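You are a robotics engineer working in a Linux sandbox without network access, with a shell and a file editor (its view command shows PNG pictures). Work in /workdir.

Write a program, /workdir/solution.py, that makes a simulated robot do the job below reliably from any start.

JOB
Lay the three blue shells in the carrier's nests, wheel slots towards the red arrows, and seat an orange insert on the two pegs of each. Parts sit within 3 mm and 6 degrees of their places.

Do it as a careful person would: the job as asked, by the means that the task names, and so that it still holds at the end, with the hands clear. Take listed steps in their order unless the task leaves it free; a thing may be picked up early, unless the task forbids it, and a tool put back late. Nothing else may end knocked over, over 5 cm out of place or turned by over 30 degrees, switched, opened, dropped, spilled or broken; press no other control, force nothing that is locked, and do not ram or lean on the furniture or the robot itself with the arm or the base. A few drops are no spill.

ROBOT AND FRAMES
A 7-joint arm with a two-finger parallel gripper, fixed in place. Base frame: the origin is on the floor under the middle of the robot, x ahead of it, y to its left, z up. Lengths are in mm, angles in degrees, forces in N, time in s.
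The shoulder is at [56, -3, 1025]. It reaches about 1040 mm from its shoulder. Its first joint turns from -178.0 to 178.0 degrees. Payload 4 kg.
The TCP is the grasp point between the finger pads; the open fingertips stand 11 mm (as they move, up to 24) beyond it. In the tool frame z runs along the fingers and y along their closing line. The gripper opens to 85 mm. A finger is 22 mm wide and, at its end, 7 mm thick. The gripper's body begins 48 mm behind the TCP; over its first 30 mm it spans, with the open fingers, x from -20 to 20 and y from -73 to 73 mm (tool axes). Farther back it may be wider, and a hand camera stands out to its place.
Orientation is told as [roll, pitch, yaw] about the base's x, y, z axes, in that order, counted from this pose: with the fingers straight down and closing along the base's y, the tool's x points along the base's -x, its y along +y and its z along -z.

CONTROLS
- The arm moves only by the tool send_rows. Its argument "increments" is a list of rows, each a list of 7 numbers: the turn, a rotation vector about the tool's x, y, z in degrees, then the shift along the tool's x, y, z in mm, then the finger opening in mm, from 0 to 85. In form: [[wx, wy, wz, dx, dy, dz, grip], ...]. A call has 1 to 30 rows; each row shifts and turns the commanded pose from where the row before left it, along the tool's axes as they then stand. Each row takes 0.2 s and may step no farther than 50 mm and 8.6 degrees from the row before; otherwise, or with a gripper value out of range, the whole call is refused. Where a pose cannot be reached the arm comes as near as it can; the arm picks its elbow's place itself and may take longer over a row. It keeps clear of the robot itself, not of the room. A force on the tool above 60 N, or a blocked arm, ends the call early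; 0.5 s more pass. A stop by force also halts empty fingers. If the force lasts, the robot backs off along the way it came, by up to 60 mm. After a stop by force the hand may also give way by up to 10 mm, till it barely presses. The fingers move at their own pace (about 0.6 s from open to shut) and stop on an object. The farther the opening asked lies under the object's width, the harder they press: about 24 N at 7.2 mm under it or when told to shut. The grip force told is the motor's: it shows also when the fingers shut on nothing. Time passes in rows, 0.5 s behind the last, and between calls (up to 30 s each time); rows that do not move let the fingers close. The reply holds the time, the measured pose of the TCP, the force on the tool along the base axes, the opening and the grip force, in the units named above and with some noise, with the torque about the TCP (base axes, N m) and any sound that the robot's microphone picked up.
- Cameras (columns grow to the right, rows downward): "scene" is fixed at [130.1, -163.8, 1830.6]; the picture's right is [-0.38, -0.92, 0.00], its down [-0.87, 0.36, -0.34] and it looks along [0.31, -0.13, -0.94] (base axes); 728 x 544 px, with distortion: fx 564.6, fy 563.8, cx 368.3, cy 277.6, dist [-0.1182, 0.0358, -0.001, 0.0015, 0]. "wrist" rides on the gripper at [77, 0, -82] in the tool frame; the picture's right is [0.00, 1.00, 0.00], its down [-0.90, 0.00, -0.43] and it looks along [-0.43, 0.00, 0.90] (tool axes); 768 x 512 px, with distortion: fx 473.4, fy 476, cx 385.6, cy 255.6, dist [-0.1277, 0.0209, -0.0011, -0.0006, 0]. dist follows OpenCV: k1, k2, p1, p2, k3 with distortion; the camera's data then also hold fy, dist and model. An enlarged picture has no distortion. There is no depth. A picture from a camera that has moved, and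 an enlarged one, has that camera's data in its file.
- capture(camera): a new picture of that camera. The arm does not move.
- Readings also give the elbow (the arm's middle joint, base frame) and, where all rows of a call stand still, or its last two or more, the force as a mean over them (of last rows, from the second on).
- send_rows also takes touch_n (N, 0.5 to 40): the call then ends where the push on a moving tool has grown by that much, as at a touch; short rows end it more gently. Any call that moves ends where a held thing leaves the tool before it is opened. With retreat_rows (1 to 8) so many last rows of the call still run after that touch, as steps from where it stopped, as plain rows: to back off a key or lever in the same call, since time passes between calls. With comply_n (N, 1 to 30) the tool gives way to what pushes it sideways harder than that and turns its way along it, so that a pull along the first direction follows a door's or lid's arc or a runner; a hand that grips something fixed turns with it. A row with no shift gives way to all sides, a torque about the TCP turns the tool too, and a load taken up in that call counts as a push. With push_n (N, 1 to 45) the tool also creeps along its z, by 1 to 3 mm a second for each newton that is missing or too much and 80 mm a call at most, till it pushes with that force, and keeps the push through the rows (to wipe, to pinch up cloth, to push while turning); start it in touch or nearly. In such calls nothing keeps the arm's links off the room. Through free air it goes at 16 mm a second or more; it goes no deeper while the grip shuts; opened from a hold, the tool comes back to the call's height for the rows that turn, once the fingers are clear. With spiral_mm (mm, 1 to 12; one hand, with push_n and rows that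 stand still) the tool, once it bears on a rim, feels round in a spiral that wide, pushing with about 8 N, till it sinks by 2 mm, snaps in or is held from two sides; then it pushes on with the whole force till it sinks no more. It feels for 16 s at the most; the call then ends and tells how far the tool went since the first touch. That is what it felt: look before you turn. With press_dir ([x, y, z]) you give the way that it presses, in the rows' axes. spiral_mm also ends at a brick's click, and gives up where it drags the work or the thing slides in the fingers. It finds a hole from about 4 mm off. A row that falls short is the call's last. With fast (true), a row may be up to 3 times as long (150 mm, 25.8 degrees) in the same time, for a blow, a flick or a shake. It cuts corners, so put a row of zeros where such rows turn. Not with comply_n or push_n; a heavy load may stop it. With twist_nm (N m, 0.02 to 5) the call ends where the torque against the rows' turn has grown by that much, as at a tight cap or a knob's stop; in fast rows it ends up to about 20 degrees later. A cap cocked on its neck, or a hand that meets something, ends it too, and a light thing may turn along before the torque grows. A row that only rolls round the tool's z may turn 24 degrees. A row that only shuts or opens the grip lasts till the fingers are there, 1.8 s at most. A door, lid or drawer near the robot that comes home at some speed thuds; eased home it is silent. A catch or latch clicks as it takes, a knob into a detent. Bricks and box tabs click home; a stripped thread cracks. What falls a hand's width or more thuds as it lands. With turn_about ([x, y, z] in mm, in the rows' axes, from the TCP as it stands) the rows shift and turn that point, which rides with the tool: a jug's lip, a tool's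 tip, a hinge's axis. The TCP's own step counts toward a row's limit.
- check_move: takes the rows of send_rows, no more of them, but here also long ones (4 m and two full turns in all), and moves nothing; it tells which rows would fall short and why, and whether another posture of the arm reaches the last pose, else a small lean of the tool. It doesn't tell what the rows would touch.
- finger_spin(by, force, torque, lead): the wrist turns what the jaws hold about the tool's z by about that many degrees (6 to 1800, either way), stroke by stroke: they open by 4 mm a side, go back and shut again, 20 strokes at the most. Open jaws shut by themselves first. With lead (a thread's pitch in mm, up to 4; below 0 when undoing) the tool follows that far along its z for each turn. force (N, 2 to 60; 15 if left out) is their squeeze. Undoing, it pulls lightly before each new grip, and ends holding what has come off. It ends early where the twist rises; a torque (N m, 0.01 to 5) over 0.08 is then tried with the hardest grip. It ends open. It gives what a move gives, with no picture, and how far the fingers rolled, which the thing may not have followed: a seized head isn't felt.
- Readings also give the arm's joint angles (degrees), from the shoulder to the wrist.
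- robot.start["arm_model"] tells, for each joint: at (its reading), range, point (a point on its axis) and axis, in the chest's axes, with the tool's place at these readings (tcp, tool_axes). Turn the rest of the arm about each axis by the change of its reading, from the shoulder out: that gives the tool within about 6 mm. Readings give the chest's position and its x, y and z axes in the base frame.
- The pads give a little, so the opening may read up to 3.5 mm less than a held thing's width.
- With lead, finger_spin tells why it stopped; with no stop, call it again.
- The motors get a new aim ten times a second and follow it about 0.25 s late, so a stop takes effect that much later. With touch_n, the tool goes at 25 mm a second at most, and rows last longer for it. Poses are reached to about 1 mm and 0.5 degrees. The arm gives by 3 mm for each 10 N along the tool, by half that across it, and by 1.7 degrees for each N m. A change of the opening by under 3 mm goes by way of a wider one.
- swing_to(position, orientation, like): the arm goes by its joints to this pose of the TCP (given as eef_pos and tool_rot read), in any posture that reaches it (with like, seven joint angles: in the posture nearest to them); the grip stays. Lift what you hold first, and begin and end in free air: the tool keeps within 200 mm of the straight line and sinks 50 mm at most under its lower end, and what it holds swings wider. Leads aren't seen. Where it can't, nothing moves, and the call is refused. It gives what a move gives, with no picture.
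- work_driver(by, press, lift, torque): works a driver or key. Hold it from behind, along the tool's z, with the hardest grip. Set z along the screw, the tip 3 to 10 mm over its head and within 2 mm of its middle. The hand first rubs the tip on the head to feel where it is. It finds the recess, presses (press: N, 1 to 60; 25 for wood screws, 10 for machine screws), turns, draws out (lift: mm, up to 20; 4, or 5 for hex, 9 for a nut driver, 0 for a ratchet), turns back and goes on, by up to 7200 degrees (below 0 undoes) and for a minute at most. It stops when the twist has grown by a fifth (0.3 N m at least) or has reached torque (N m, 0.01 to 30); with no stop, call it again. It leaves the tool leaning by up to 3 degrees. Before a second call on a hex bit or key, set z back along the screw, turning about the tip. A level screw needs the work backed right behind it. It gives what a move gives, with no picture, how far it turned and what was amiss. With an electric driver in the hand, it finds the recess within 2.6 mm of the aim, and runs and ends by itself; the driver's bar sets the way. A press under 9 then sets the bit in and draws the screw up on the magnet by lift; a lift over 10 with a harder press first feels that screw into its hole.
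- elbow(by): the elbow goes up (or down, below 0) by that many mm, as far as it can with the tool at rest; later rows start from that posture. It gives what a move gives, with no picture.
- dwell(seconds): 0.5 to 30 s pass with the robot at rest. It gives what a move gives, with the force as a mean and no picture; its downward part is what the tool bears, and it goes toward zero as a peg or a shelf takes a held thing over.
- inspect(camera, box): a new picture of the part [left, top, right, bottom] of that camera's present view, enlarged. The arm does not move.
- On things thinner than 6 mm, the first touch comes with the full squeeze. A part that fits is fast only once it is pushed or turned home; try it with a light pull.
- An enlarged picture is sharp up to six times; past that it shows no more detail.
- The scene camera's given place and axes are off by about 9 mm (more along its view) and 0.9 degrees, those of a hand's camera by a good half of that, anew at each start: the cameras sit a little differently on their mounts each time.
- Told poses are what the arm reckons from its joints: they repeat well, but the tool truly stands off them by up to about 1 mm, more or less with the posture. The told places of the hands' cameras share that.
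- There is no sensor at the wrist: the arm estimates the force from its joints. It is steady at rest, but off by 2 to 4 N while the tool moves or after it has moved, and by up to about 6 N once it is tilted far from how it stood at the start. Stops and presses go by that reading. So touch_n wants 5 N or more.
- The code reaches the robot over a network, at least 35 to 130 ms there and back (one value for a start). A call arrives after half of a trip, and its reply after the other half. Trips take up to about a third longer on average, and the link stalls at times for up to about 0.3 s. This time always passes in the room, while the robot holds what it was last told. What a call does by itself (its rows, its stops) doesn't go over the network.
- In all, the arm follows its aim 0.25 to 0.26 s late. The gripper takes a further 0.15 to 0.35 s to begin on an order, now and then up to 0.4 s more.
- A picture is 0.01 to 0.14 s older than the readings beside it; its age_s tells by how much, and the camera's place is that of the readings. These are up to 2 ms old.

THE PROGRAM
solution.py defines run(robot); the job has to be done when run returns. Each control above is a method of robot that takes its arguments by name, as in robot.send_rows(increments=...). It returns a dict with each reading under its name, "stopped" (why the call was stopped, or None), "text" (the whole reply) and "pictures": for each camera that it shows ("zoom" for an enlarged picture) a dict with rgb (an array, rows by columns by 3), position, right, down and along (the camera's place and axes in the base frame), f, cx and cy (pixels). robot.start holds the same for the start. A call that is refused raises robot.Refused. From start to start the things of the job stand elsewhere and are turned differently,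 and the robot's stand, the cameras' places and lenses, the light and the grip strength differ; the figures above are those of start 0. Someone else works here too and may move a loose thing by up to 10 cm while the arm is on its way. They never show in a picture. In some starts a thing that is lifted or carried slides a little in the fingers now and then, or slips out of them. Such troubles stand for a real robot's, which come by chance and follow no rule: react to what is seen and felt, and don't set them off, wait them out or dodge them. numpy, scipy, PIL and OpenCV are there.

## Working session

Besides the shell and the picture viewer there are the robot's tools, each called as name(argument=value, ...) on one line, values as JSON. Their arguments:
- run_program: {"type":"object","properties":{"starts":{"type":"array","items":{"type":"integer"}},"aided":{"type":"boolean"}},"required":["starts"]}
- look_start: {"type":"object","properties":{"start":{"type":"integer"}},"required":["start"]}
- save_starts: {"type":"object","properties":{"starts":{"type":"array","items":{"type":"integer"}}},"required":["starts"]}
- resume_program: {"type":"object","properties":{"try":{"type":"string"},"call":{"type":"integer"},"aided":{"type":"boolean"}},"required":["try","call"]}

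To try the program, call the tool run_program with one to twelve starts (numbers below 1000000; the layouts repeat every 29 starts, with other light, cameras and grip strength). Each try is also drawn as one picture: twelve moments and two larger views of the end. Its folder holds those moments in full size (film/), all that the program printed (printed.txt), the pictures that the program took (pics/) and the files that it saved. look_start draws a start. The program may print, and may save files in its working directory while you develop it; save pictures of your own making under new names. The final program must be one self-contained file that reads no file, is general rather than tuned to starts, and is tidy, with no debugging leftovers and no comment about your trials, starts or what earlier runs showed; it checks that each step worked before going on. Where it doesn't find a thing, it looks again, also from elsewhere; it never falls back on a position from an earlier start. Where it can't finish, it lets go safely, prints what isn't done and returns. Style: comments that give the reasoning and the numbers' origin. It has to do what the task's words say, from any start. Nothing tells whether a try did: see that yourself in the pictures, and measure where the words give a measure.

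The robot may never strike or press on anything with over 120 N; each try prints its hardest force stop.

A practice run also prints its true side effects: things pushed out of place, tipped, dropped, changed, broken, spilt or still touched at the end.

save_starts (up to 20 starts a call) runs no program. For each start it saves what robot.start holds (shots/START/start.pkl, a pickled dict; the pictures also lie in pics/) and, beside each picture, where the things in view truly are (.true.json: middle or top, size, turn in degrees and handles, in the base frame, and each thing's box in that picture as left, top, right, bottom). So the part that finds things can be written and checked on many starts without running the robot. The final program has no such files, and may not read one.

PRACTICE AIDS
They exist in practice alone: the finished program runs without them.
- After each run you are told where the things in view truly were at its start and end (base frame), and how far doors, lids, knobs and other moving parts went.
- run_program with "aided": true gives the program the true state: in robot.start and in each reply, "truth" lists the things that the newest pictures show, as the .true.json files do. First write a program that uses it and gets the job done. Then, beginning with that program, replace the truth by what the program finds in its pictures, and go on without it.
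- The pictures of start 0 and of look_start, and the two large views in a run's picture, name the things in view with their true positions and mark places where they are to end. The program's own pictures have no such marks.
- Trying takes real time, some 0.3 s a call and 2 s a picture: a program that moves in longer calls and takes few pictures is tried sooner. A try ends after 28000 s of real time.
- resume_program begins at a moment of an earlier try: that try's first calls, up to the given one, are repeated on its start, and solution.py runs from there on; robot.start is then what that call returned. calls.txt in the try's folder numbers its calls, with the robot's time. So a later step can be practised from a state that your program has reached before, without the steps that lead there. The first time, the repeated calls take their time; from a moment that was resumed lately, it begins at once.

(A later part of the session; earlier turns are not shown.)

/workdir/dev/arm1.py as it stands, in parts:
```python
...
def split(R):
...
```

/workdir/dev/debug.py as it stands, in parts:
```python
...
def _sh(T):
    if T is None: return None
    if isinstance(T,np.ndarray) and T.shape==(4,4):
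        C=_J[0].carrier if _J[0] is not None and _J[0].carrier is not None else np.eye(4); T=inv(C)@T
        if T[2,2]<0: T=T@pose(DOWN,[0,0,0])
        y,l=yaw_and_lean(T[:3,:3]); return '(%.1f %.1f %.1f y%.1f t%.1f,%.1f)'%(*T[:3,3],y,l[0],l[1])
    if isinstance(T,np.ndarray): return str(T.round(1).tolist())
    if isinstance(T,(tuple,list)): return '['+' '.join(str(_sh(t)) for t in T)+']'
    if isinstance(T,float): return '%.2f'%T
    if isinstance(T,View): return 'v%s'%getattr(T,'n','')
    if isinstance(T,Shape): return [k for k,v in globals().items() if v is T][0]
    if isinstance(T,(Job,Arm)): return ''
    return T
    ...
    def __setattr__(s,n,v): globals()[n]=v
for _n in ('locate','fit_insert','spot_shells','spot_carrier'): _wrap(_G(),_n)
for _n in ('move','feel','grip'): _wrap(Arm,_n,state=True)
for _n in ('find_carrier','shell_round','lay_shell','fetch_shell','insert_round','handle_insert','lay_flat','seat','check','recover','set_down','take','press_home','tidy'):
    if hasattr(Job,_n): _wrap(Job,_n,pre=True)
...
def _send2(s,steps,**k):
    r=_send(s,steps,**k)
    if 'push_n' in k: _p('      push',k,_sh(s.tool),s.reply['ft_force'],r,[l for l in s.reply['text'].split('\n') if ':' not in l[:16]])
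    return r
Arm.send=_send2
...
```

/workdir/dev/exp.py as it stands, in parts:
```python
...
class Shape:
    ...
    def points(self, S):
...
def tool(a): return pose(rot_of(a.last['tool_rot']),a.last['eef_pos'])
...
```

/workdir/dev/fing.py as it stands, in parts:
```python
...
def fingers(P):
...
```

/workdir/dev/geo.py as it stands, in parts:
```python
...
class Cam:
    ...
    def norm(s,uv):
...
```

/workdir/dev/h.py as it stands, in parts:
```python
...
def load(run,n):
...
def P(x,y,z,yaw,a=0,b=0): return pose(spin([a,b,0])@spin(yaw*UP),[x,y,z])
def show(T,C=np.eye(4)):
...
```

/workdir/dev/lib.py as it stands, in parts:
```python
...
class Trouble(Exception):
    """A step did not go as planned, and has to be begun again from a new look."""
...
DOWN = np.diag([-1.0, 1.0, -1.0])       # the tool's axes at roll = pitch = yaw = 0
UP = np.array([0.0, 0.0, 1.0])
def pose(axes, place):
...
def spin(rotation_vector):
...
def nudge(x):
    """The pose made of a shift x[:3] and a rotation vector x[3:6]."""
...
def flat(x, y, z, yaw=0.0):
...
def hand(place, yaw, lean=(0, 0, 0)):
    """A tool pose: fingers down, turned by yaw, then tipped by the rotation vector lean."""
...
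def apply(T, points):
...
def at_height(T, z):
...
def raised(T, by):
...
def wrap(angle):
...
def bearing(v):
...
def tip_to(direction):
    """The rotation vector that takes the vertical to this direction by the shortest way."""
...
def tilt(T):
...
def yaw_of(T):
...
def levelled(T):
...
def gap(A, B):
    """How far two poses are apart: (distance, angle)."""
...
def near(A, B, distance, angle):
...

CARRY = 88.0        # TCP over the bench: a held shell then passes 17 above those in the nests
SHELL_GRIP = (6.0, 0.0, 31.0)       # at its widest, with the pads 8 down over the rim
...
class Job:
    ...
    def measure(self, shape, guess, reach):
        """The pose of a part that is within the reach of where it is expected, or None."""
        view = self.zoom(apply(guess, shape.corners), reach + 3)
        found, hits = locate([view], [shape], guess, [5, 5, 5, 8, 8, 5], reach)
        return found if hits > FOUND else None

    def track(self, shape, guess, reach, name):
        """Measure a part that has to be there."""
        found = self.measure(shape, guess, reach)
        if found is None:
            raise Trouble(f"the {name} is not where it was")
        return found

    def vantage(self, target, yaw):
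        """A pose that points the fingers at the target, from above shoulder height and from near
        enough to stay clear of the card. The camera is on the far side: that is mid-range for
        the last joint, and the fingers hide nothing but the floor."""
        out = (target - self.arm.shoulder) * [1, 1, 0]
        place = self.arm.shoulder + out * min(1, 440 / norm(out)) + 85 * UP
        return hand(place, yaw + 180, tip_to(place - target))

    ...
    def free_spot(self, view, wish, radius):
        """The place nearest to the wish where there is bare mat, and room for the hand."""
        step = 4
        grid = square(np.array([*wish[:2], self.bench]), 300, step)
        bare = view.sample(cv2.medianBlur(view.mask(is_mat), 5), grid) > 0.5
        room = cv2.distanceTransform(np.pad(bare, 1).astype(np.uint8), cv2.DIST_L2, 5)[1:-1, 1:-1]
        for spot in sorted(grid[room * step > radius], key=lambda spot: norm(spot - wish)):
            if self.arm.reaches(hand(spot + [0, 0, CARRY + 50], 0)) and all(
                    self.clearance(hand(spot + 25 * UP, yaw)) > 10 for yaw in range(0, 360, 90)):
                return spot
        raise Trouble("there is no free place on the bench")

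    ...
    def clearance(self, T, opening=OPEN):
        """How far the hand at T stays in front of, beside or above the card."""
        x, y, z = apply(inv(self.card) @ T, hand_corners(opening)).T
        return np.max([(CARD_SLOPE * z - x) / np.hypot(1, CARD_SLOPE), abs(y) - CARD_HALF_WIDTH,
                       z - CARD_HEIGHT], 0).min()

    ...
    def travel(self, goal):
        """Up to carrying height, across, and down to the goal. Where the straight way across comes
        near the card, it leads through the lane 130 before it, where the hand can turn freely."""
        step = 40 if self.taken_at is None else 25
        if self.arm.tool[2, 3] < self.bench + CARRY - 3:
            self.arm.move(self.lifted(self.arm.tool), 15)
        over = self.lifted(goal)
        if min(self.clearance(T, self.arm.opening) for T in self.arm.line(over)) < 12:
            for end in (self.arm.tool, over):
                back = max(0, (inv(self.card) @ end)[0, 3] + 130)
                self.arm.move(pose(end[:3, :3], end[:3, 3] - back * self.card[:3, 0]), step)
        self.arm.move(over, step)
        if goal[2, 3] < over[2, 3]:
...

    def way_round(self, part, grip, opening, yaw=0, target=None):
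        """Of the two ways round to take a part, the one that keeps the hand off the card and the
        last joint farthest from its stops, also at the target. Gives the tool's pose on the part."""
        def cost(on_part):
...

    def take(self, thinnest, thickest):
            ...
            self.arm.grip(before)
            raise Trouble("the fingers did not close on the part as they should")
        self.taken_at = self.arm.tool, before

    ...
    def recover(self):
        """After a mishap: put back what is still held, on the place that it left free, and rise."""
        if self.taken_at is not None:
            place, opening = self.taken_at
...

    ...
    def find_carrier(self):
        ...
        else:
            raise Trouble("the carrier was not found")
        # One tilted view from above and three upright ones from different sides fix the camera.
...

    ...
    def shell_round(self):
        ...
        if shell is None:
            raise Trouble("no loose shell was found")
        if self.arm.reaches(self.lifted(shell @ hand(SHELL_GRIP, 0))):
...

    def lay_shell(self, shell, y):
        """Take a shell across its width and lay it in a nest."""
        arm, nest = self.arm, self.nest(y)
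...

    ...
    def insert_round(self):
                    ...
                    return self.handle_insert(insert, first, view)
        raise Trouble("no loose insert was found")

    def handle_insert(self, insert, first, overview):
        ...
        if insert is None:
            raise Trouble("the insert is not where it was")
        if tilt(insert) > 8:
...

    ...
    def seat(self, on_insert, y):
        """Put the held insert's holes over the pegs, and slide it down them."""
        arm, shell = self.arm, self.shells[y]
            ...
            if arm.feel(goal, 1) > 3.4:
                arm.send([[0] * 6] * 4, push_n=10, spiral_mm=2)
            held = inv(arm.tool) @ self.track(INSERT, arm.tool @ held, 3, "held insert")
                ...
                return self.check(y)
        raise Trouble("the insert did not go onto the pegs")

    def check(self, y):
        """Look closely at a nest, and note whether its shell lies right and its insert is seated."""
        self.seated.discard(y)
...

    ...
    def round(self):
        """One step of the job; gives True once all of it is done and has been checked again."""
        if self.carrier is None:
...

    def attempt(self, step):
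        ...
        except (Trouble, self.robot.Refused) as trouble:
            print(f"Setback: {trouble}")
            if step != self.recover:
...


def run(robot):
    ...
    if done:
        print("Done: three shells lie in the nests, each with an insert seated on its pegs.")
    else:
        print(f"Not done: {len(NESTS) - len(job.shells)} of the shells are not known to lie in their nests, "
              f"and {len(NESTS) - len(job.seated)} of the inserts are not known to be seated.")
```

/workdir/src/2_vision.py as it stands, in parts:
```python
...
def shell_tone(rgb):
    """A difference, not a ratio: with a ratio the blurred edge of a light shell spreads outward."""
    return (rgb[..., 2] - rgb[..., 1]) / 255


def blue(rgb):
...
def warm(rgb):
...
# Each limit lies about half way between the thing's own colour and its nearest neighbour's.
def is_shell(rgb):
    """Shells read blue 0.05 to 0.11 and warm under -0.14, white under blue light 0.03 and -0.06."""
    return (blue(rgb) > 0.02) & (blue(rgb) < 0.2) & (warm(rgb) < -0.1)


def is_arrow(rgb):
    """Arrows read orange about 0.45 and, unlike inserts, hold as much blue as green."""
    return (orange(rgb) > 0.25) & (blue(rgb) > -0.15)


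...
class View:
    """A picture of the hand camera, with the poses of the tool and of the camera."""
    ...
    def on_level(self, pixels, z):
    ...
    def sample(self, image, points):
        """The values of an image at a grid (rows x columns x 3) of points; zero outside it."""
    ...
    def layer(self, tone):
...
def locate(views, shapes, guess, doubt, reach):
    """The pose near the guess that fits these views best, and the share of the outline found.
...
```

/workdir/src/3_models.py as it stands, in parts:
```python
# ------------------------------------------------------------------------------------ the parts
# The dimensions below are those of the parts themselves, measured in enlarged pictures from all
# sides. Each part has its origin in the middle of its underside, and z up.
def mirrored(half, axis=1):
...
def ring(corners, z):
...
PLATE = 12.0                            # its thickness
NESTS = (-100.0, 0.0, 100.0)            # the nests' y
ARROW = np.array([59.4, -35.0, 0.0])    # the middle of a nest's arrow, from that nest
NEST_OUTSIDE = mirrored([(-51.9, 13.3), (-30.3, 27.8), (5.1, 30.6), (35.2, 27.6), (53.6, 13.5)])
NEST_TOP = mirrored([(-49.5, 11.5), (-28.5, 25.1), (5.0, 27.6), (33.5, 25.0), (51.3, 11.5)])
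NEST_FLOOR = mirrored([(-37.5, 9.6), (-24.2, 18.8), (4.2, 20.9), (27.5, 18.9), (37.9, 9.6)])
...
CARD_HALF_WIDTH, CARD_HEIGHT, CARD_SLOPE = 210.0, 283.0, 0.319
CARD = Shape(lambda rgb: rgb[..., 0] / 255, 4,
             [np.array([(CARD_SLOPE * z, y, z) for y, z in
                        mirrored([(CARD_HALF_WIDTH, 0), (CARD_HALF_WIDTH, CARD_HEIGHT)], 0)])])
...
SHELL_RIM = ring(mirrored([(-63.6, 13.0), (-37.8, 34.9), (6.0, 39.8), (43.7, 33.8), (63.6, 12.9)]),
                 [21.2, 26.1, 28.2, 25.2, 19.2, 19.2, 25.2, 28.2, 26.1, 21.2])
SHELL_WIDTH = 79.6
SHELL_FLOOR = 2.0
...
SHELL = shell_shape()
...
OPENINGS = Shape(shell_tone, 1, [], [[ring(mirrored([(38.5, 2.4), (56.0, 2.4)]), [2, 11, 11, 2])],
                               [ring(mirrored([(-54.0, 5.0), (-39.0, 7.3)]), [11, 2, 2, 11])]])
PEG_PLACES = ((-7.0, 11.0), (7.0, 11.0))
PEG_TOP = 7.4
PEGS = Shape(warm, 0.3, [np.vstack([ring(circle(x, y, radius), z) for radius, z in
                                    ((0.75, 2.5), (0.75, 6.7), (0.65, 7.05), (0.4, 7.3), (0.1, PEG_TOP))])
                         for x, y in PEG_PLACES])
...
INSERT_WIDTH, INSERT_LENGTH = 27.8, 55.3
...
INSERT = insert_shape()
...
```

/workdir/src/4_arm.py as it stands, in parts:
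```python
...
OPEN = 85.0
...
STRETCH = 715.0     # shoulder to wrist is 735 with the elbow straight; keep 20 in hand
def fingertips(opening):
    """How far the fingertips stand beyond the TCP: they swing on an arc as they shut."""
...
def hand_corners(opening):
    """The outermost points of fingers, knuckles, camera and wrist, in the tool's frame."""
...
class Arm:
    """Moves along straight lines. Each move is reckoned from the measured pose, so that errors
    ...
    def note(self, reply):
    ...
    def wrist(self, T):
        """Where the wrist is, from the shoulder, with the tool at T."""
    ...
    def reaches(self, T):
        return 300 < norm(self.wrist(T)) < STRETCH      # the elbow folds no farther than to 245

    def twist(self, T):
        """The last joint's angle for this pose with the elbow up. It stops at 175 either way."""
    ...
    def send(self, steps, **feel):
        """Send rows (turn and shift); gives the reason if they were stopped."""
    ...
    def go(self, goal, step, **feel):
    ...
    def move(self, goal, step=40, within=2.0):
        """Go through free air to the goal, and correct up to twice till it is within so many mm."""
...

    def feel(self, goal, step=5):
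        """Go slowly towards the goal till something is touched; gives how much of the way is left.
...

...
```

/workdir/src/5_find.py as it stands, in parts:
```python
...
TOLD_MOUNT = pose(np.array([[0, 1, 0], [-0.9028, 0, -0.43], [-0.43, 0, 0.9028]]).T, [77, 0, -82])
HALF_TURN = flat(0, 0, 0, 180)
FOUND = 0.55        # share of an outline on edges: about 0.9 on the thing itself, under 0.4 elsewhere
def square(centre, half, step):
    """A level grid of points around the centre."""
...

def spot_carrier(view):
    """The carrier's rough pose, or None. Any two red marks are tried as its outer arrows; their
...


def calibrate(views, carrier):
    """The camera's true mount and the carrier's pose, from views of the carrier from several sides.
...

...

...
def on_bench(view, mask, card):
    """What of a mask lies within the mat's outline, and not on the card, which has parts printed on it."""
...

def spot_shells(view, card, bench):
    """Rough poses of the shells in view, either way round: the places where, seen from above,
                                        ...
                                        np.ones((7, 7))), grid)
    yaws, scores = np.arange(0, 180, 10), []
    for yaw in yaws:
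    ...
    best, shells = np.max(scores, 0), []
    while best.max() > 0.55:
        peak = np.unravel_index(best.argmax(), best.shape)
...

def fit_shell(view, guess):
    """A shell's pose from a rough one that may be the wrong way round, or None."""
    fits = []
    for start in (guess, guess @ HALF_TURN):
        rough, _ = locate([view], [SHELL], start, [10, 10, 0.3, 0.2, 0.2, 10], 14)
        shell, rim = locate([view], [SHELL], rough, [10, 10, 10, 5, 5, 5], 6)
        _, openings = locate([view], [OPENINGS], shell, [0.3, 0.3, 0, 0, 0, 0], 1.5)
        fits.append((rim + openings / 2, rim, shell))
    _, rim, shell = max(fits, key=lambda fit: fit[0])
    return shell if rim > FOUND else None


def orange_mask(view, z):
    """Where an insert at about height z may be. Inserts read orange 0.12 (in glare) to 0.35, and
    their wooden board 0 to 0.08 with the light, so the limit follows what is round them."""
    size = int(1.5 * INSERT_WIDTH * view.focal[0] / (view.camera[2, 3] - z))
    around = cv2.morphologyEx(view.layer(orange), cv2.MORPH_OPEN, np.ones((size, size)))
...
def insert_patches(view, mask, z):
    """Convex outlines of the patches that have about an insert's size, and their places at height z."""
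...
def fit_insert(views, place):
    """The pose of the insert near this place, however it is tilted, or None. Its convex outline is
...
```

View /tmp/a.png

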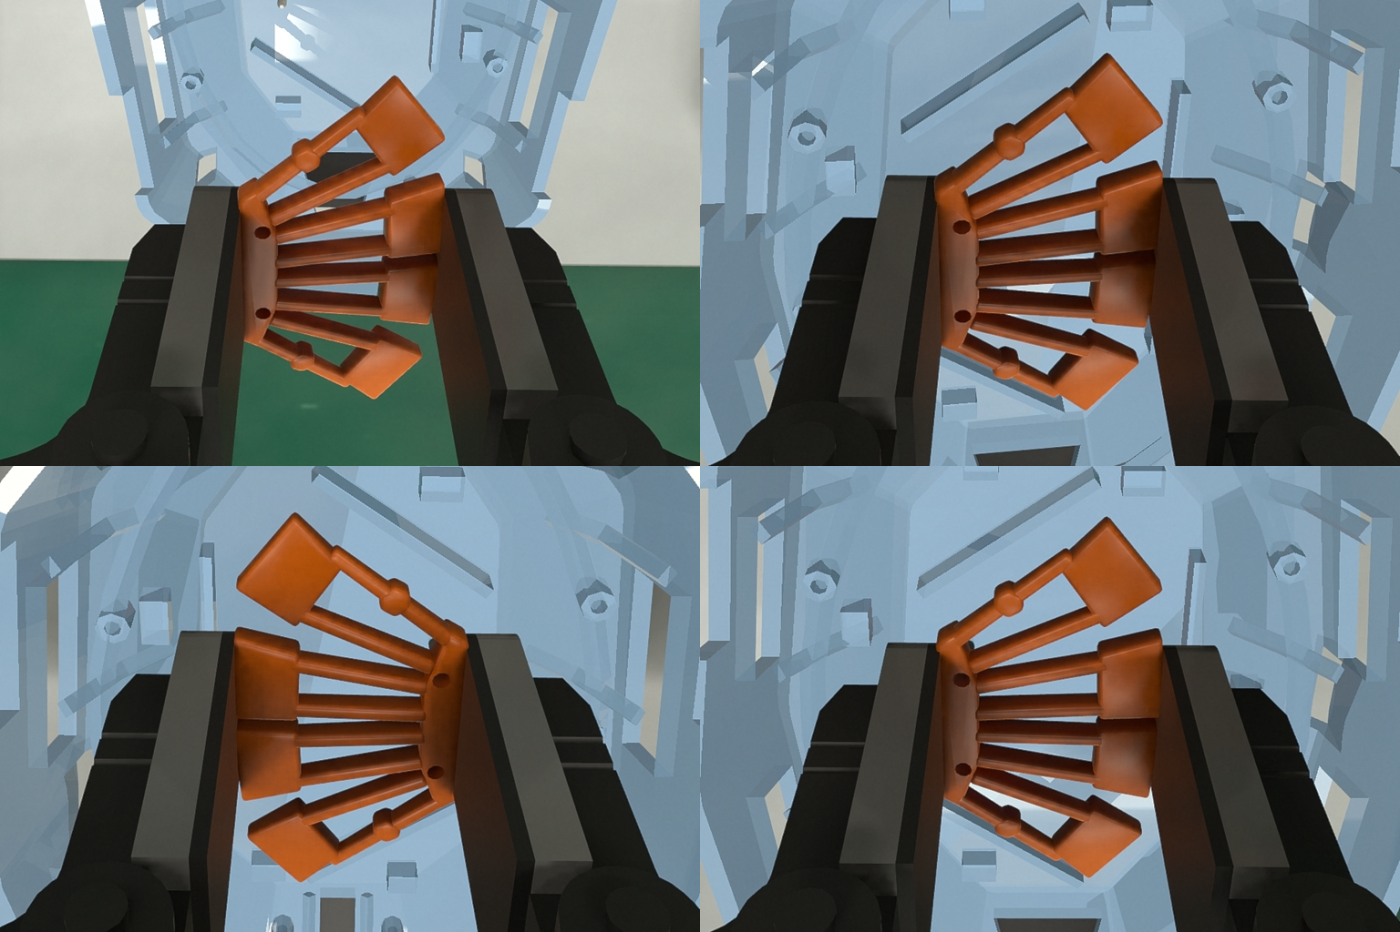

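```bash
cd /workdir; cp -r src dev/src_v1; python3 - <<'E'
p='src/2_vision.py'; s=open(p).read()
s=s.replace('''    return (rgb[..., 2] - rgb[..., 1]) / 255
''','''    return rgb @ np.float32([-0.5, -0.5, 1]) / 255
''')
a=s.index('def is_shell'); b=s.index('def is_arrow')
s=s[:a]+'''def is_shell(rgb):
    """Shells read blue 0.05 to 0.11 and warm under -0.1; white under blue light reads up to 0.03
    and -0.05. In glare a shell's blue and green are both cut off, and only its red still tells."""
    tinted = (blue(rgb) > 0.02) & (blue(rgb) < 0.2) & (warm(rgb) < -0.075)
    return tinted | (rgb[..., 2] > 248) & (warm(rgb) < -0.05)


'''+s[b:]
open(p,'w').write(s)

p='src/4_arm.py'; s=open(p).read()
s=s.replace('''    def feel(self, goal''','''    def swing(self, goal):
        """Go to the goal by the joints, into the posture that has the elbow up."""
        angles = Rotation.from_matrix(goal[:3, :3] @ DOWN).as_euler("xyz", degrees=True)
        like = [float(bearing(self.wrist(goal))), 10, 0, 85, 0, 75, float(self.twist(goal))]
        self.note(self.robot.swing_to(position=goal[:3, 3].tolist(), orientation=angles.tolist(), like=like))

    def elbow_aside(self):
        """How far the elbow is from the upright plane through shoulder and wrist."""
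        plane = flat(*self.shoulder, bearing(self.wrist(self.tool)))
        return abs(apply(inv(plane), self.reply["elbow"])[1])

    def feel(self, goal''')
s=s.replace("return 300 < norm(self.wrist(T)) < STRETCH ","return 280 < norm(self.wrist(T)) < STRETCH ")
open(p,'w').write(s)

p='src/5_find.py'; s=open(p).read()
a=s.index('def spot_carrier'); b=s.index('def calibrate')
s=s[:a]+'''def ring_seen(view, nests):
    """The share of these nests' walls that is darker than the plate inside and outside them."""
    probes = np.array([np.vstack([apply(nest, ring(corners, z)) for nest in nests]) for corners, z in
                       (((NEST_TOP + NEST_FLOOR) / 2, 3), (0.7 * NEST_FLOOR, 0), (1.2 * NEST_OUTSIDE, 0))])
    wall, floor, plate = -view.sample(view.layer(dark), probes)
    return np.mean(wall < 0.7 * np.minimum(floor, plate))


def spot_carrier(view):
    """The carrier's rough pose, or None. Any two red marks are tried as its outer arrows; their
    spacing gives its height, and the right pair puts dark rings where the nests should be."""
    _, _, stats, centres = cv2.connectedComponentsWithStats(view.mask(is_arrow))
    marks = centres[1:][(stats[1:, cv2.CC_STAT_AREA] > 20) & (stats[1:, cv2.CC_STAT_AREA] < 1000)]
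    if len(marks) < 2:
        return None
    eye, best, best_score = view.camera[:3, 3], None, 0.75
    for right, left in permutations(view.on_level(marks, eye[2] - 1) - eye, 2):
        drop = (NESTS[2] - NESTS[0]) / norm(left - right)
        if not 150 < drop < 700:        # printed carriers are smaller, and so seem much farther off
            continue
        T = flat(*(eye + drop * (left + right) / 2), bearing(left - right) - 90) @ flat(*-ARROW)
        score = ring_seen(view, [T @ flat(0, y, 0) for y in NESTS])
        if score > best_score:
            best, best_score = T, score
    return best


'''+s[b:]
a=s.index('def spot_shells'); b=s.index('    yaws, scores')
s=s[:a]+'''def spot_shells(view, card, known):
    """Rough poses of the shells in view other than the known ones, either way round: the places
    where, seen from above, blue fills a shell's rim and stops outside it."""
    step, bench = 3, card[2, 3]
    mask = cv2.morphologyEx(on_bench(view, view.mask(is_shell), card), cv2.MORPH_CLOSE, np.ones((7, 7)))
    for shell in known:
        cv2.fillPoly(mask, [cv2.convexHull(view.pixels(apply(shell, SHELL.corners)).astype(np.int32))], 0)
    grid = square(view.on_level([view.centre], bench + 20)[0], 480, step)
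    plan = view.sample(mask, grid)
'''+s[b:]
s=s.replace("while best.max() > 0.55:","while best.max() > 0.45:")
a=s.index('def fit_shell'); b=s.index('def orange_mask')
s=s[:a]+'''def fit_shell(view, guess):
    """A blue shell's pose from a rough one that may be the wrong way round, or None."""
    fits = []
    for start in (guess, guess @ HALF_TURN):
        shell = start
        for doubt, reach in (([10, 10, 0.3, 0.2, 0.2, 10], 14), ([10, 10, 10, 2, 2, 5], 10),
                             ([10, 10, 10, 5, 5, 5], 5)):
            shell, rim = locate([view], [SHELL], shell, doubt, reach)
        _, openings = locate([view], [OPENINGS], shell, [0.3, 0.3, 0, 0, 0, 0], 1.5)
        fits.append((rim + openings / 2, rim, shell))
    _, rim, shell = max(fits, key=lambda fit: fit[0])
    walls = view.sample(view.mask(is_shell), apply(shell, [SHELL_RIM * 0.8, SHELL_RIM * 0.9]))
    return shell if rim > FOUND and walls.mean() > 0.5 else None       # white shells lie about too


'''+s[b:]
open(p,'w').write(s)
E
cat > src/6_job.py <<'E'
# ------------------------------------------------------------------------------------ the job

CARRY = 88.0        # TCP over the bench: a held shell then passes 17 above those in the nests
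SHELL_GRIP = (6.0, 0.0, 31.0)       # at its widest, with the pads 8 down over the rim
# Walls at which a shell can be pinched: a point on the rim, the way the wall faces, its lean.
WALLS = [((-62.4, 0, 21.5), 180, 35), ((62.4, 0, 19.5), 0, 35)] + [
    ((x, side * y, z), side * facing, lean) for side in (-1, 1) for (x, y, z), facing, lean in
    (((-49.8, 23.0, 24.0), 130, 25), ((6.0, 38.7, 28.5), 90, 22), ((52.6, 22.7, 22.5), 46, 25))]
SPARE = 10.0        # the fingers come down on an insert opened this much wider than it
# Ways to take an insert, as a point on the closing line and its direction. Only the grip by the
# long sides is stiff enough for seating; the others serve to get it out of an awkward place.
SIDES, ENDS, SLANTS = ((0, 0, 0), 90), ((0, -6, 0), 0), [((4.6, 1.2, 0), -34), ((-4.6, 1.2, 0), 34)]
LANE = -108.0       # x of the way round the carrier's front: an insert passes the shells by 15
# Where to look for parts, as y in the carrier's frame; one view covers some 300 to each side.
CARRIER_VIEWS, SHELL_VIEWS, INSERT_VIEWS = (0, -150, 150), (-380, -650, 300), (200, -100, 450, -400)
ROUNDS = 30         # six parts take eight to twelve rounds; the rest is for mishaps


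class Job:
    def __init__(self, robot):
        self.robot, self.arm = robot, Arm(robot)
        self.mount, self.carrier, self.card, self.bench = TOLD_MOUNT, None, None, None
        self.shells = {}        # by nest: the pose of a shell that was seen to lie right in it
        self.seated = set()     # the nests whose insert was seen to be seated
        self.missed = []        # the places of parts at which a grip has failed
        self.taken_at = None    # while a part is held: the tool's pose and opening when it took it

    # ---- looking

    def look(self):
        return View(self.robot.capture(camera="wrist")["pictures"]["wrist"], self.arm.tool, self.mount)

    def zoom(self, points, margin):
        """An enlarged view of these points, with a margin in mm around them. It has its own
        exposure, so that light things are not washed out as they are in the whole picture."""
        whole = View(self.robot.start["pictures"]["wrist"], self.arm.tool, self.mount)
        pixels, size = whole.pixels(points), np.array(whole.rgb.shape[1::-1])
        border = margin * whole.focal[0] / norm(points[0] - whole.camera[:3, 3])
        low = np.clip(pixels.min(0) - border, 0, size - 32)
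        high = np.clip(pixels.max(0) + border, low + 32, size)
        reply = self.robot.inspect(camera="wrist", box=[int(edge) for edge in (*low, *high)])
        return View(reply["pictures"]["zoom"], self.arm.tool, self.mount)

    def measure(self, shape, guess, reach):
        """The pose of a part that is within the reach of where it is expected, or None."""
        view = self.zoom(apply(guess, shape.corners), reach + 3)
        found, hits = locate([view], [shape], guess, [5, 5, 5, 8, 8, 5], reach)
        return found if hits > FOUND else None

    def track(self, shape, guess, reach, name):
        """Measure a part that has to be there."""
        found = self.measure(shape, guess, reach)
        if found is None:
            raise Trouble(f"the {name} is not where it was")
        return found

    def vantage(self, target, yaw):
        """A pose that points the fingers at the target, from above shoulder height and from near
        enough to stay clear of the card. The camera is on the far side: that is mid-range for
        the last joint, and the fingers hide nothing but the floor."""
        out = (target - self.arm.shoulder) * [1, 1, 0]
        place = self.arm.shoulder + out * min(1, 440 / norm(out)) + 85 * UP
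        return hand(place, yaw + 180, tip_to(place - target))

    def overview(self, y):
        goal = self.vantage(apply(self.carrier, [80, y, 0]), yaw_of(self.carrier))
        self.travel(goal)
        if self.arm.elbow_aside() > 50:     # each turn of the hand swings it out a little for good
            self.arm.swing(goal)
        return self.look()

    def free_spot(self, view, wish, radius):
        """The place nearest to the wish where there is bare mat, and room for the hand."""
        step = 4
        wish = np.array([*wish[:2], self.bench])
        grid = square(wish, 300, step)
        bare = view.sample(cv2.medianBlur(view.mask(is_mat), 5), grid) > 0.5
        room = cv2.distanceTransform(np.pad(bare, 1).astype(np.uint8), cv2.DIST_L2, 5)[1:-1, 1:-1]
        for spot in sorted(grid[room * step > radius], key=lambda spot: norm(spot - wish)):
            if self.arm.reaches(hand(spot + [0, 0, CARRY + 50], 0)) and all(
                    self.clearance(hand(spot + 25 * UP, yaw)) > 10 for yaw in range(0, 360, 90)):
                return spot
        raise Trouble("there is no free place on the bench")

    # ---- moving

    def clearance(self, T, opening=OPEN):
        """How far the hand at T stays in front of, beside or above the card."""
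        x, y, z = apply(inv(self.card) @ T, hand_corners(opening)).T
        return np.max([(CARD_SLOPE * z - x) / np.hypot(1, CARD_SLOPE), abs(y) - CARD_HALF_WIDTH,
                       z - CARD_HEIGHT], 0).min()

    def lifted(self, T):
        return at_height(T, max(T[2, 3], self.bench + CARRY))

    def travel(self, goal):
        """Up to carrying height, across, and down to the goal. Where the straight way across comes
        near the card, it goes round at 130 before it, where the hand can turn freely."""
        step = 40 if self.taken_at is None else 25
        if self.arm.tool[2, 3] < self.bench + CARRY - 3:
            self.arm.move(self.lifted(self.arm.tool), 15)
        over = self.lifted(goal)
        if min(self.clearance(T, self.arm.opening) for T in self.arm.line(over)) < 12:
            for end in (self.arm.tool, over):
                back = max(0, (inv(self.card) @ end)[0, 3] + 130)
                self.arm.move(pose(end[:3, :3], end[:3, 3] - back * self.card[:3, 0]), step)
        self.arm.move(over, step)
        if goal[2, 3] < over[2, 3] - 3:
            self.arm.move(goal, 15)

    def way_round(self, part, grip, opening, yaw=0, target=None):
        """Of the two ways round to take a part, the one that keeps the hand off the card and the
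        last joint farthest from its stops, also at the target. Gives the tool's pose on the part."""
        def cost(on_part):
            poses = [T @ on_part for T in (part, target) if T is not None]
            return max(abs(self.arm.twist(T)) - 100 * min(0, self.clearance(T, opening) - 5) for T in poses)
        return min((hand(grip, yaw + turn) for turn in (0, 180)), key=cost)

    def misses(self, place):
        return sum(norm(place[:2] - other[:2]) < 15 for other in self.missed)

    def hover(self, part, goal, back, opening):
        """Go to where the fingers point at their goal on a part, from so far back."""
        if self.clearance(goal, opening) < -3:      # the model of the hand is 3 or more too full
            self.missed.append(part[:3, 3])
            raise Trouble("the card is in the hand's way")
        self.arm.grip(opening)
        self.travel(goal @ flat(0, 0, -back))

    def take(self, part, goal, free, widths):
        """Go to the goal, the last stretch by feel, and shut the fingers. They have the part as
        planned if they got there and then stand between the two widths."""
        arm, opening = self.arm, self.arm.fingers
        self.missed.append(part[:3, 3])
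        arm.move(goal @ flat(0, 0, -free), 10, within=1)
        if arm.feel(goal, 2.5) > 2.8:
            raise Trouble("the fingers did not get down to the part")
        if not widths[0] < arm.grip(0) < widths[1]:
            arm.grip(opening)
            raise Trouble("the fingers did not close on the part as they should")
        self.missed.pop()
        self.taken_at = arm.tool, opening

    def release(self, opening):
        self.arm.grip(opening)
        self.taken_at = None

    def put_down(self, goal, opening):
        """Carry the held part to the goal, lower it till it touches, and let it go. It may hang
        askew, so the last 25 are felt."""
        self.travel(raised(goal, 25))
        self.arm.feel(raised(goal, -3), 2.5)
        self.release(opening)

    def recover(self):
        """After a mishap: put back what is still held, on the place that it left free, and rise.
        What fell may have hit the finished work, so that is then looked over."""
        if self.taken_at is not None:
            place, opening = self.taken_at
            if self.arm.grip(0) > 1:
                self.put_down(place, opening)
            self.release(opening)
            for y in list(self.shells):
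                self.check(y)
        if self.bench is not None:
            self.arm.move(self.lifted(self.arm.tool @ flat(0, 0, -20)), 15)

    # ---- the carrier

    def find_carrier(self):
        arm = self.arm
        # Straight up is safe from any start. The swing then gives the elbow-up posture, high enough
        # to stay over the card even where it sinks by its 50.
        arm.move(at_height(arm.tool, arm.shoulder[2] + 125))
        heading = bearing(arm.wrist(arm.tool))
        ahead = flat(*arm.shoulder, heading)
        arm.swing(ahead @ hand([400, 0, 125], 180))
        for turn in (0, 35, 70, 35, 0, -35, -70):       # a view is some 70 degrees wide
            target = apply(ahead @ flat(0, 0, 0, turn), [580, 0, -260])
            arm.move(self.vantage(target, heading + turn))
            carrier = spot_carrier(self.look())
            if carrier is not None:
                break
        else:
            raise Trouble("the carrier was not found")
        # One tilted view from above and three upright ones from different sides fix the camera.
        arm.move(self.vantage(apply(carrier, [80, 0, 0]), yaw_of(carrier)))
        views = [self.look()]
        for x, y, z, yaw in ((-30, -40, 170, 90), (-20, 0, 200, 180), (-30, 40, 170, 270)):
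            arm.move(carrier @ hand([x, y, z], yaw))
            views.append(self.look())
        self.mount, carrier = calibrate(views, carrier)
        views[0].camera = views[0].tool @ self.mount
        behind = carrier @ flat(95, 0, -PLATE)      # the card stands just behind the plate's edge
        self.card, _ = locate(views[:1], [CARD], behind, [20, 40, 0, 0, 0, 5], 45)
        self.carrier, self.bench = carrier, carrier[2, 3] - PLATE

    def nest(self, y):
        return self.carrier @ flat(0, y, 0)

    def on_carrier(self, place, margin):
        """Whether a place is within the margin of the ground that the three laid shells cover."""
        x, y, _ = apply(inv(self.carrier), place)
        return abs(x) < SHELL_LENGTH / 2 + margin and abs(y) < NESTS[2] + SHELL_WIDTH / 2 + margin

    def check(self, y):
        """Look closely at a nest, and note whether its shell lies right and its insert is seated."""
        self.seated.discard(y)
        self.shells.pop(y, None)
        self.travel(self.nest(y) @ hand([-25, 0, CARRY - PLATE], 180))
        shell = self.measure(SHELL, self.nest(y), 4)
        if shell is not None and near(shell, self.nest(y), 2, 3):       # the job allows 3 and 6
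            self.shells[y] = shell
            seat = shell @ flat(0, 0, SHELL_FLOOR)
            insert = self.measure(INSERT, seat, 3)
            if insert is not None and near(insert, seat, 1.2, 3):
                self.seated.add(y)

    # ---- shells

    def loose_shell(self, view, whole, choose=lambda place: True):
        """The loose shell in the view that is easiest to get, or None. It must be wholly in the
        camera's whole picture, to be measured."""
        guesses = spot_shells(view, self.card, self.shells.values())
        for guess in sorted(guesses, key=lambda T: gap(T, self.carrier)[0] + 200 * self.misses(T[:3, 3])):
            corners = apply(guess, SHELL.corners)
            pixels = whole.pixels(corners)
            if choose(guess[:3, 3]) and np.all((pixels > 0) & (pixels < whole.rgb.shape[1::-1])):
                shell = fit_shell(self.zoom(corners, 20), guess)
                if shell is not None:
                    return shell
        return None

    def next_shell(self):
        """The shell to take next, and an overview of its surroundings. One that lies astray on the
        carrier comes first, and no other is brought until the open nests are seen to be bare."""
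        for y in CARRIER_VIEWS:
            view = self.overview(y)
            close = self.zoom(apply(self.carrier, ring(mirrored([(-120, 200), (110, 200)]), 0)), 0)
            shell = self.loose_shell(close, view, lambda place: self.on_carrier(place, SHELL_LENGTH / 2))
            if shell is not None:
                return shell, view
            if all(ring_seen(close, [self.nest(y)]) > 0.75 for y in NESTS if y not in self.shells):
                break
        else:
            raise Trouble("something lies on a nest")
        for y in SHELL_VIEWS:
            view = self.overview(y)
            shell = self.loose_shell(view, view)
            if shell is not None:
                return shell, view
        raise Trouble("no loose shell was found")

    def shell_round(self):
        """Lay a shell, or bring it to where it can be taken. The farthest nest is filled first,
        so that no shell is carried over another."""
        shell, view = self.next_shell()
        misses = self.misses(shell[:3, 3])
        if misses % 3 == 0 and self.arm.reaches(self.lifted(shell @ hand(SHELL_GRIP, 0))):
            self.lay_shell(shell, max(set(NESTS) - set(self.shells), key=lambda y: gap(shell, self.nest(y))))
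        else:
            self.fetch_shell(shell, view, misses // 2)

    def lay_shell(self, shell, y):
        """Take a shell across its width and lay it in a nest."""
        arm, nest = self.arm, self.nest(y)
        on_shell = self.way_round(shell, SHELL_GRIP, OPEN, target=nest)
        self.hover(shell, shell @ on_shell, 25, OPEN)
        shell = self.track(SHELL, shell, 8, "shell")        # there is only 2.7 to spare on each side
        self.take(shell, shell @ on_shell, 14, (SHELL_WIDTH - 4, SHELL_WIDTH + 3))
        self.travel(self.lifted(nest @ on_shell))
        held = self.track(SHELL, arm.tool @ inv(on_shell), 15, "held shell")
        goal = nest @ inv(held) @ arm.tool
        arm.move(raised(goal, 12), 10, within=1)
        if arm.feel(raised(goal, -4), 2) > 9:       # 5 too high: it rests on a nest's wall at best
            raise Trouble("something lies under the shell")
        self.release(OPEN)
        self.check(y)

    def fetch_shell(self, shell, view, choice):
        """Pinch a wall of a shell that is hemmed in or too far for an upright hand, and bring it
        to a free place. At a wall that faces the robot the hand leans, which adds 150 to its reach."""
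        arm = self.arm
        home = (arm.shoulder - shell[:3, 3]) * [1, 1, 0]
        walls = sorted(WALLS, key=lambda wall: abs(wrap(yaw_of(shell) + wall[1] - bearing(home))))
        rim, facing, lean = walls[choice % 3]
        back = spin(facing * UP) @ spin([0, lean, 0]) @ UP
        place = rim + back * (fingertips(0) - 8)        # the pads take the top 8 of the wall
        on_shell = max((hand(place, facing + turn, tip_to(back)) for turn in (-90, 90)),
                       key=lambda T: min(self.clearance(shell @ T), 40) - abs(arm.twist(shell @ T)) / 10)
        # Within 620 of the shoulder both the leaning and the upright hand are well within reach.
        spot = self.free_spot(view, arm.shoulder - home * min(1, 620 / norm(home)), SHELL_LENGTH / 2 + 15)
        self.hover(shell, shell @ on_shell, 50, OPEN)       # open wide, the fingers hide less of it
        shell = self.track(SHELL, shell, 8, "shell")
        arm.grip(20)
        self.take(shell, shell @ on_shell, 15, (0.8, 7))
        self.put_down(flat(*spot, yaw_of(shell)) @ on_shell, 16)
        arm.move(arm.tool @ flat(0, 0, -40), 10)

    # ---- inserts

    def insert_round(self):
        """Find a loose insert, and take it on by one step."""
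        for y in INSERT_VIEWS:
            view, z = self.overview(y), self.bench + 15
            patches = insert_patches(view, on_bench(view, orange_mask(view, z), self.card), z)
            for place in sorted((place for _, place in patches),
                                key=lambda place: norm(place - self.arm.shoulder) + 100 * self.misses(place)):
                if any(norm(place - self.shells[nest][:3, 3]) < 10 for nest in self.seated):
                    continue
                first = self.zoom(square(place, 35, 70).reshape(-1, 3), 5)
                insert = fit_insert([first], place)
                if insert is not None:
                    return self.handle_insert(insert, first, view)
        raise Trouble("no loose insert was found")

    def handle_insert(self, insert, first, overview):
        """Look at an insert from close by, and choose a grip that has not failed on it yet."""
        y = min(set(NESTS) - self.seated, key=lambda y: gap(insert, self.nest(y)))
        # Fingertips that do not reach its underside ride over it. Any deeper than 2, and they would
        # meet the shell's floor before the pegs are well in the holes.
        grip, opening = (0, 0, fingertips(INSERT_WIDTH) - 2), INSERT_WIDTH + SPARE
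        on_insert = self.way_round(levelled(insert), grip, opening, target=self.shells[y])
        above = raised(levelled(insert) @ on_insert, 45)
        self.arm.grip(opening)
        self.travel(raised(above, max(0, 3 * (5 - self.clearance(above, opening)))))
        insert = fit_insert([first, self.zoom(apply(insert, INSERT.corners), 15)], insert[:3, 3])
        if insert is None:
            raise Trouble("the insert is not where it was")
        # Outside a shell, what an insert leans on is in the way at one of its long sides.
        leaning = tilt(insert) > 8 and not self.on_carrier(insert[:3, 3], 0)
        grips = [ENDS, SIDES, *SLANTS] if leaning else [SIDES, ENDS, *SLANTS]
        choice = grips[self.misses(insert[:3, 3]) % len(grips)]
        if choice != SIDES:
            return self.lay_flat(insert, *choice, overview)
        if tilt(insert) > 8:
            self.hover(insert, insert @ on_insert, 40, opening)
        self.take(insert, insert @ on_insert, 12, (INSERT_WIDTH - 3.5, INSERT_WIDTH + 2))
        self.seat(inv(insert) @ self.arm.tool, y)

    def lay_flat(self, insert, through, direction, overview):
        """Take an insert along this line with an upright hand, and lay it on the open mat."""
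        spot = self.free_spot(overview, insert[:3, 3], INSERT_LENGTH / 2 + 22)
        line = levelled(insert @ flat(*through, direction))
        corners = apply(inv(line) @ insert, INSERT.corners * [1, 1, 0])
        corners = corners[abs(corners[:, 1]) < 11]      # what comes between the pads
        ends = corners[[corners[:, 0].argmin(), corners[:, 0].argmax()]]
        span = np.ptp(ends[:, 0])
        between = line @ flat(ends[:, 0].mean(), 0, ends[:, 2].min())
        goal = between @ self.way_round(between, (0, 0, fingertips(span + SPARE) - 1), span + SPARE, yaw=90)
        self.hover(insert, goal, 45, span + SPARE)
        self.track(INSERT, insert, 3, "insert")
        self.take(insert, goal, 25, (span - 6, INSERT_LENGTH + 2))
        self.put_down(pose(goal[:3, :3], spot + fingertips(span) * UP), INSERT_LENGTH + SPARE)

    def bring_insert(self, goal):
        """Carry the held insert to a pose over a shell. From beside the carrier it goes low and
        round the front: should it slip, it lands flat on the mat and not among the shells."""
        arm = self.arm
        if self.on_carrier(arm.tool[:3, 3], INSERT_LENGTH / 2):
            return self.travel(goal)
        low = PLATE + 10 + fingertips(INSERT_WIDTH) + 12    # 10 over an insert on its stand
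        start, end = (self.carrier @ hand([LANE, T[1, 3], low - PLATE], yaw_of(T @ pose(DOWN, [0, 0, 0])))
                      for T in inv(self.carrier) @ [arm.tool, goal])
        for way in (at_height(arm.tool, self.bench + low), start, end, at_height(end, goal[2, 3]), goal):
            arm.move(way, 20)

    def seat(self, on_insert, y):
        """Put the held insert's holes over the pegs, and slide it down them."""
        arm, shell = self.arm, self.shells[y]
        # From 36 up and 25 towards the tail, the camera sees the pegs past the insert.
        self.bring_insert(shell @ flat(-25, 0, 36) @ on_insert)
        pegs, hits = locate([self.zoom(apply(shell, PEGS.corners), 12)], [PEGS], shell, [1, 1, 0, 0, 0, 0.1], 2)
        shell = pegs if hits > FOUND else self.track(SHELL, shell, 4, "shell")     # a glint may hide them
        held = self.held_insert(inv(on_insert), 8)
        for attempt in range(3):
            arm.move(raised(seating(shell, held), 11), 10, within=1)
            held = self.held_insert(held, 3)
            arm.move(raised(seating(shell, held), 7.5), 2, within=0.3)
            arm.feel(seating(shell, held), 1)
            for push in (None, {"spiral_mm": 2} if attempt else {}):
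                if push is not None:        # a steady push slides it off the pegs' round tips
                    arm.send([[0] * 6] * 4, push_n=10, **push)
                held = self.held_insert(held, 3)
                holes = apply(inv(shell) @ arm.tool @ held, ring(PEG_PLACES, 0))
                if holes[:, 2].max() < PEG_TOP - 1.5 and abs(holes[:, :2] - PEG_PLACES).max() < 1.2:
                    self.release(INSERT_WIDTH + 5)      # any wider, and the fingers meet the walls
                    return self.check(y)
        raise Trouble("the insert did not go onto the pegs")

    def held_insert(self, guess, reach):
        """The held insert's pose in the tool's frame."""
        return inv(self.arm.tool) @ self.track(INSERT, self.arm.tool @ guess, reach, "held insert")

    # ---- all together

    def round(self):
        """One step of the job; gives True once all of it is done and has been checked again."""
        if self.carrier is None:
            self.find_carrier()
        elif self.taken_at is not None:
            self.recover()
        elif len(self.shells) < len(NESTS):
            self.shell_round()
        elif len(self.seated) < len(NESTS):
            self.insert_round()
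        else:
            for y in NESTS:
                self.check(y)
            return len(self.seated) == len(NESTS)
        return False

    def attempt(self, step):
        try:
            return step()
        except (Trouble, self.robot.Refused) as trouble:
            print(f"Setback: {trouble}")
            if step != self.recover:
                self.attempt(self.recover)
            return False


def seating(shell, held):
    """The tool's pose that has the held insert's holes round the foot of the pegs. The finger on
    the keys' side comes down on a rib 3 high, so the hand leans by 4 degrees to let the other one,
    and the holes with it, go deeper."""
    roll = np.degrees(np.arcsin(-held[2, 1])) - 4
    hinge = flat(0, PEG_PLACES[0][1], 0)
    return shell @ flat(0, 0, SHELL_FLOOR) @ hinge @ nudge([0, 0, 0, roll, 0, 0]) @ inv(hinge) @ inv(held)


def run(robot):
    job = Job(robot)
    done = any(job.attempt(job.round) for _ in range(ROUNDS))
    job.attempt(job.recover)
    if done:
        print("Done: three shells lie in the nests, each with an insert seated on its pegs.")
    else:
        print(f"Not done: {len(NESTS) - len(job.shells)} of the shells are not known to lie in their nests, "
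              f"and {len(NESTS) - len(job.seated)} of the inserts are not known to be seated.")
E
sed -i 's/^SHELL_WIDTH = 79.6/SHELL_WIDTH, SHELL_LENGTH = 79.6, 127.2/' src/3_models.py
sed -i "s/'set_down','take','press_home','tidy'/'put_down','take','bring_insert'/; s/for _n in ('move','feel','grip')/for _n in ('move','feel','grip','swing')/; s/('locate','fit_insert','spot_shells','spot_carrier')/('locate','fit_insert','spot_shells','spot_carrier','fit_shell')/" dev/debug.py
python3 - <<'E'
p='/workdir/dev/debug.py'; s=open(p).read()
s=s.replace("    if isinstance(T,(Job,Arm)): return ''","    if isinstance(T,(Job,Arm)) or 'dict_values' in str(type(T)): return ''")
s=s.replace("[l for l in s.reply['text'].split('\\n') if ':' not in l[:16]])","[l for l in s.reply['text'].split('\\n') if 'went' in l])")
open(p,'w').write(s)
E
./build.sh; cd dev; cat > t6.py <<'E'
from h import *
r='014_start33'
for n in (11,12,13,19,20,28,31):
    v=load(r,n); print(n,[show(T,v.carrier) for T in spot_shells(v,v.card,[])],[ring_seen(v,[v.carrier@flat(0,y,0)]) for y in NESTS])
for r,n,p in [('014_start33',14,(-91,-513,-12,140)),('014_start33',21,(88,-526,-12,110)),('011_start0',13,(0.7,102.7,-12,0)),('014_start33',19,(5,-85,-12,100)),('014_start33',19,(0,103,-12,0))]:
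    v=load(r,n); t=time.time(); print(n,show(fit_shell(v,v.carrier@P(*p)),v.carrier),time.time()-t)
for r,n,p in [('014_start33',10,(21.1,-341.9,-10.8,-174)),('014_start33',17,(0,100,0,0)),('014_start33',16,(0,100,44,0)),('012_start0',11,(0,100,0,0)),('012_start0',45,(0,0,0,0)),('012_start0',40,(0,0,0,0))]:
    v=load(r,n); T,h=locate([v],[SHELL],v.carrier@P(*p),[5,5,5,8,8,5],4); print(n,show(T,v.carrier),round(h,2))
E
python3 t6.py
```

```text
11 ['(0.43 -89.09 -12.00 y99.8 t0.0,0.0)'] [np.float64(0.4), np.float64(0.9), np.float64(1.0)]
12 ['(89.14 -529.42 -12.00 y109.8 t0.0,0.0)', '(-90.82 -513.92 -12.00 y129.8 t0.0,0.0)'] [np.float64(0.3), np.float64(0.0), np.float64(0.0)]
13 ['(88.79 -525.70 -12.00 y109.8 t0.0,0.0)', '(-91.18 -513.20 -12.00 y129.8 t0.0,0.0)'] [np.float64(0.0), np.float64(0.0), np.float64(0.0)]
19 ['(-4.01 102.88 -12.00 y-0.2 t0.0,0.0)', '(1.46 -89.14 -12.00 y99.8 t0.0,0.0)'] [np.float64(0.4), np.float64(0.9), np.float64(0.0)]
20 ['(87.79 -526.15 -12.00 y109.8 t0.0,0.0)'] [np.float64(0.3), np.float64(0.0), np.float64(0.0)]
28 ['(4.20 -264.13 -12.00 y79.8 t0.0,0.0)', '(1.69 -87.12 -12.00 y99.8 t0.0,0.0)', '(-3.78 104.89 -12.00 y-0.2 t0.0,0.0)'] [np.float64(0.3), np.float64(0.9), np.float64(0.0)]
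31 ['(-1.58 92.69 -12.00 y-0.2 t0.0,0.0)'] [np.float64(0.0), np.float64(1.0), np.float64(0.0)]
14 (-90.46 -508.80 -9.18 y135.5 t-0.4,-0.1) 0.17460417747497559
21 (86.39 -522.50 -8.70 y106.0 t-0.1,-0.1) 0.17326617240905762
13 (-0.10 98.55 2.22 y0.1 t-0.5,0.2) 0.17184066772460938
19 (3.82 -85.92 -8.87 y-83.8 t1.5,-2.6) 0.16556906700134277
19 (-3.22 101.85 -13.38 y0.4 t-2.5,2.1) 0.16433119773864746
10 (21.16 -341.88 -10.82 y-174.0 t-0.1,-0.1) 0.97
17 (0.23 100.10 0.57 y0.1 t-0.1,0.3) 0.88
16 (0.15 100.24 43.68 y0.1 t0.4,0.5) 0.89
11 (-0.01 99.93 0.60 y0.1 t-0.0,0.4) 0.93
45 (-0.43 0.54 0.92 y0.3 t-0.1,0.3) 0.82
40 (0.17 0.75 0.98 y0.2 t0.0,-0.0) 0.66
```

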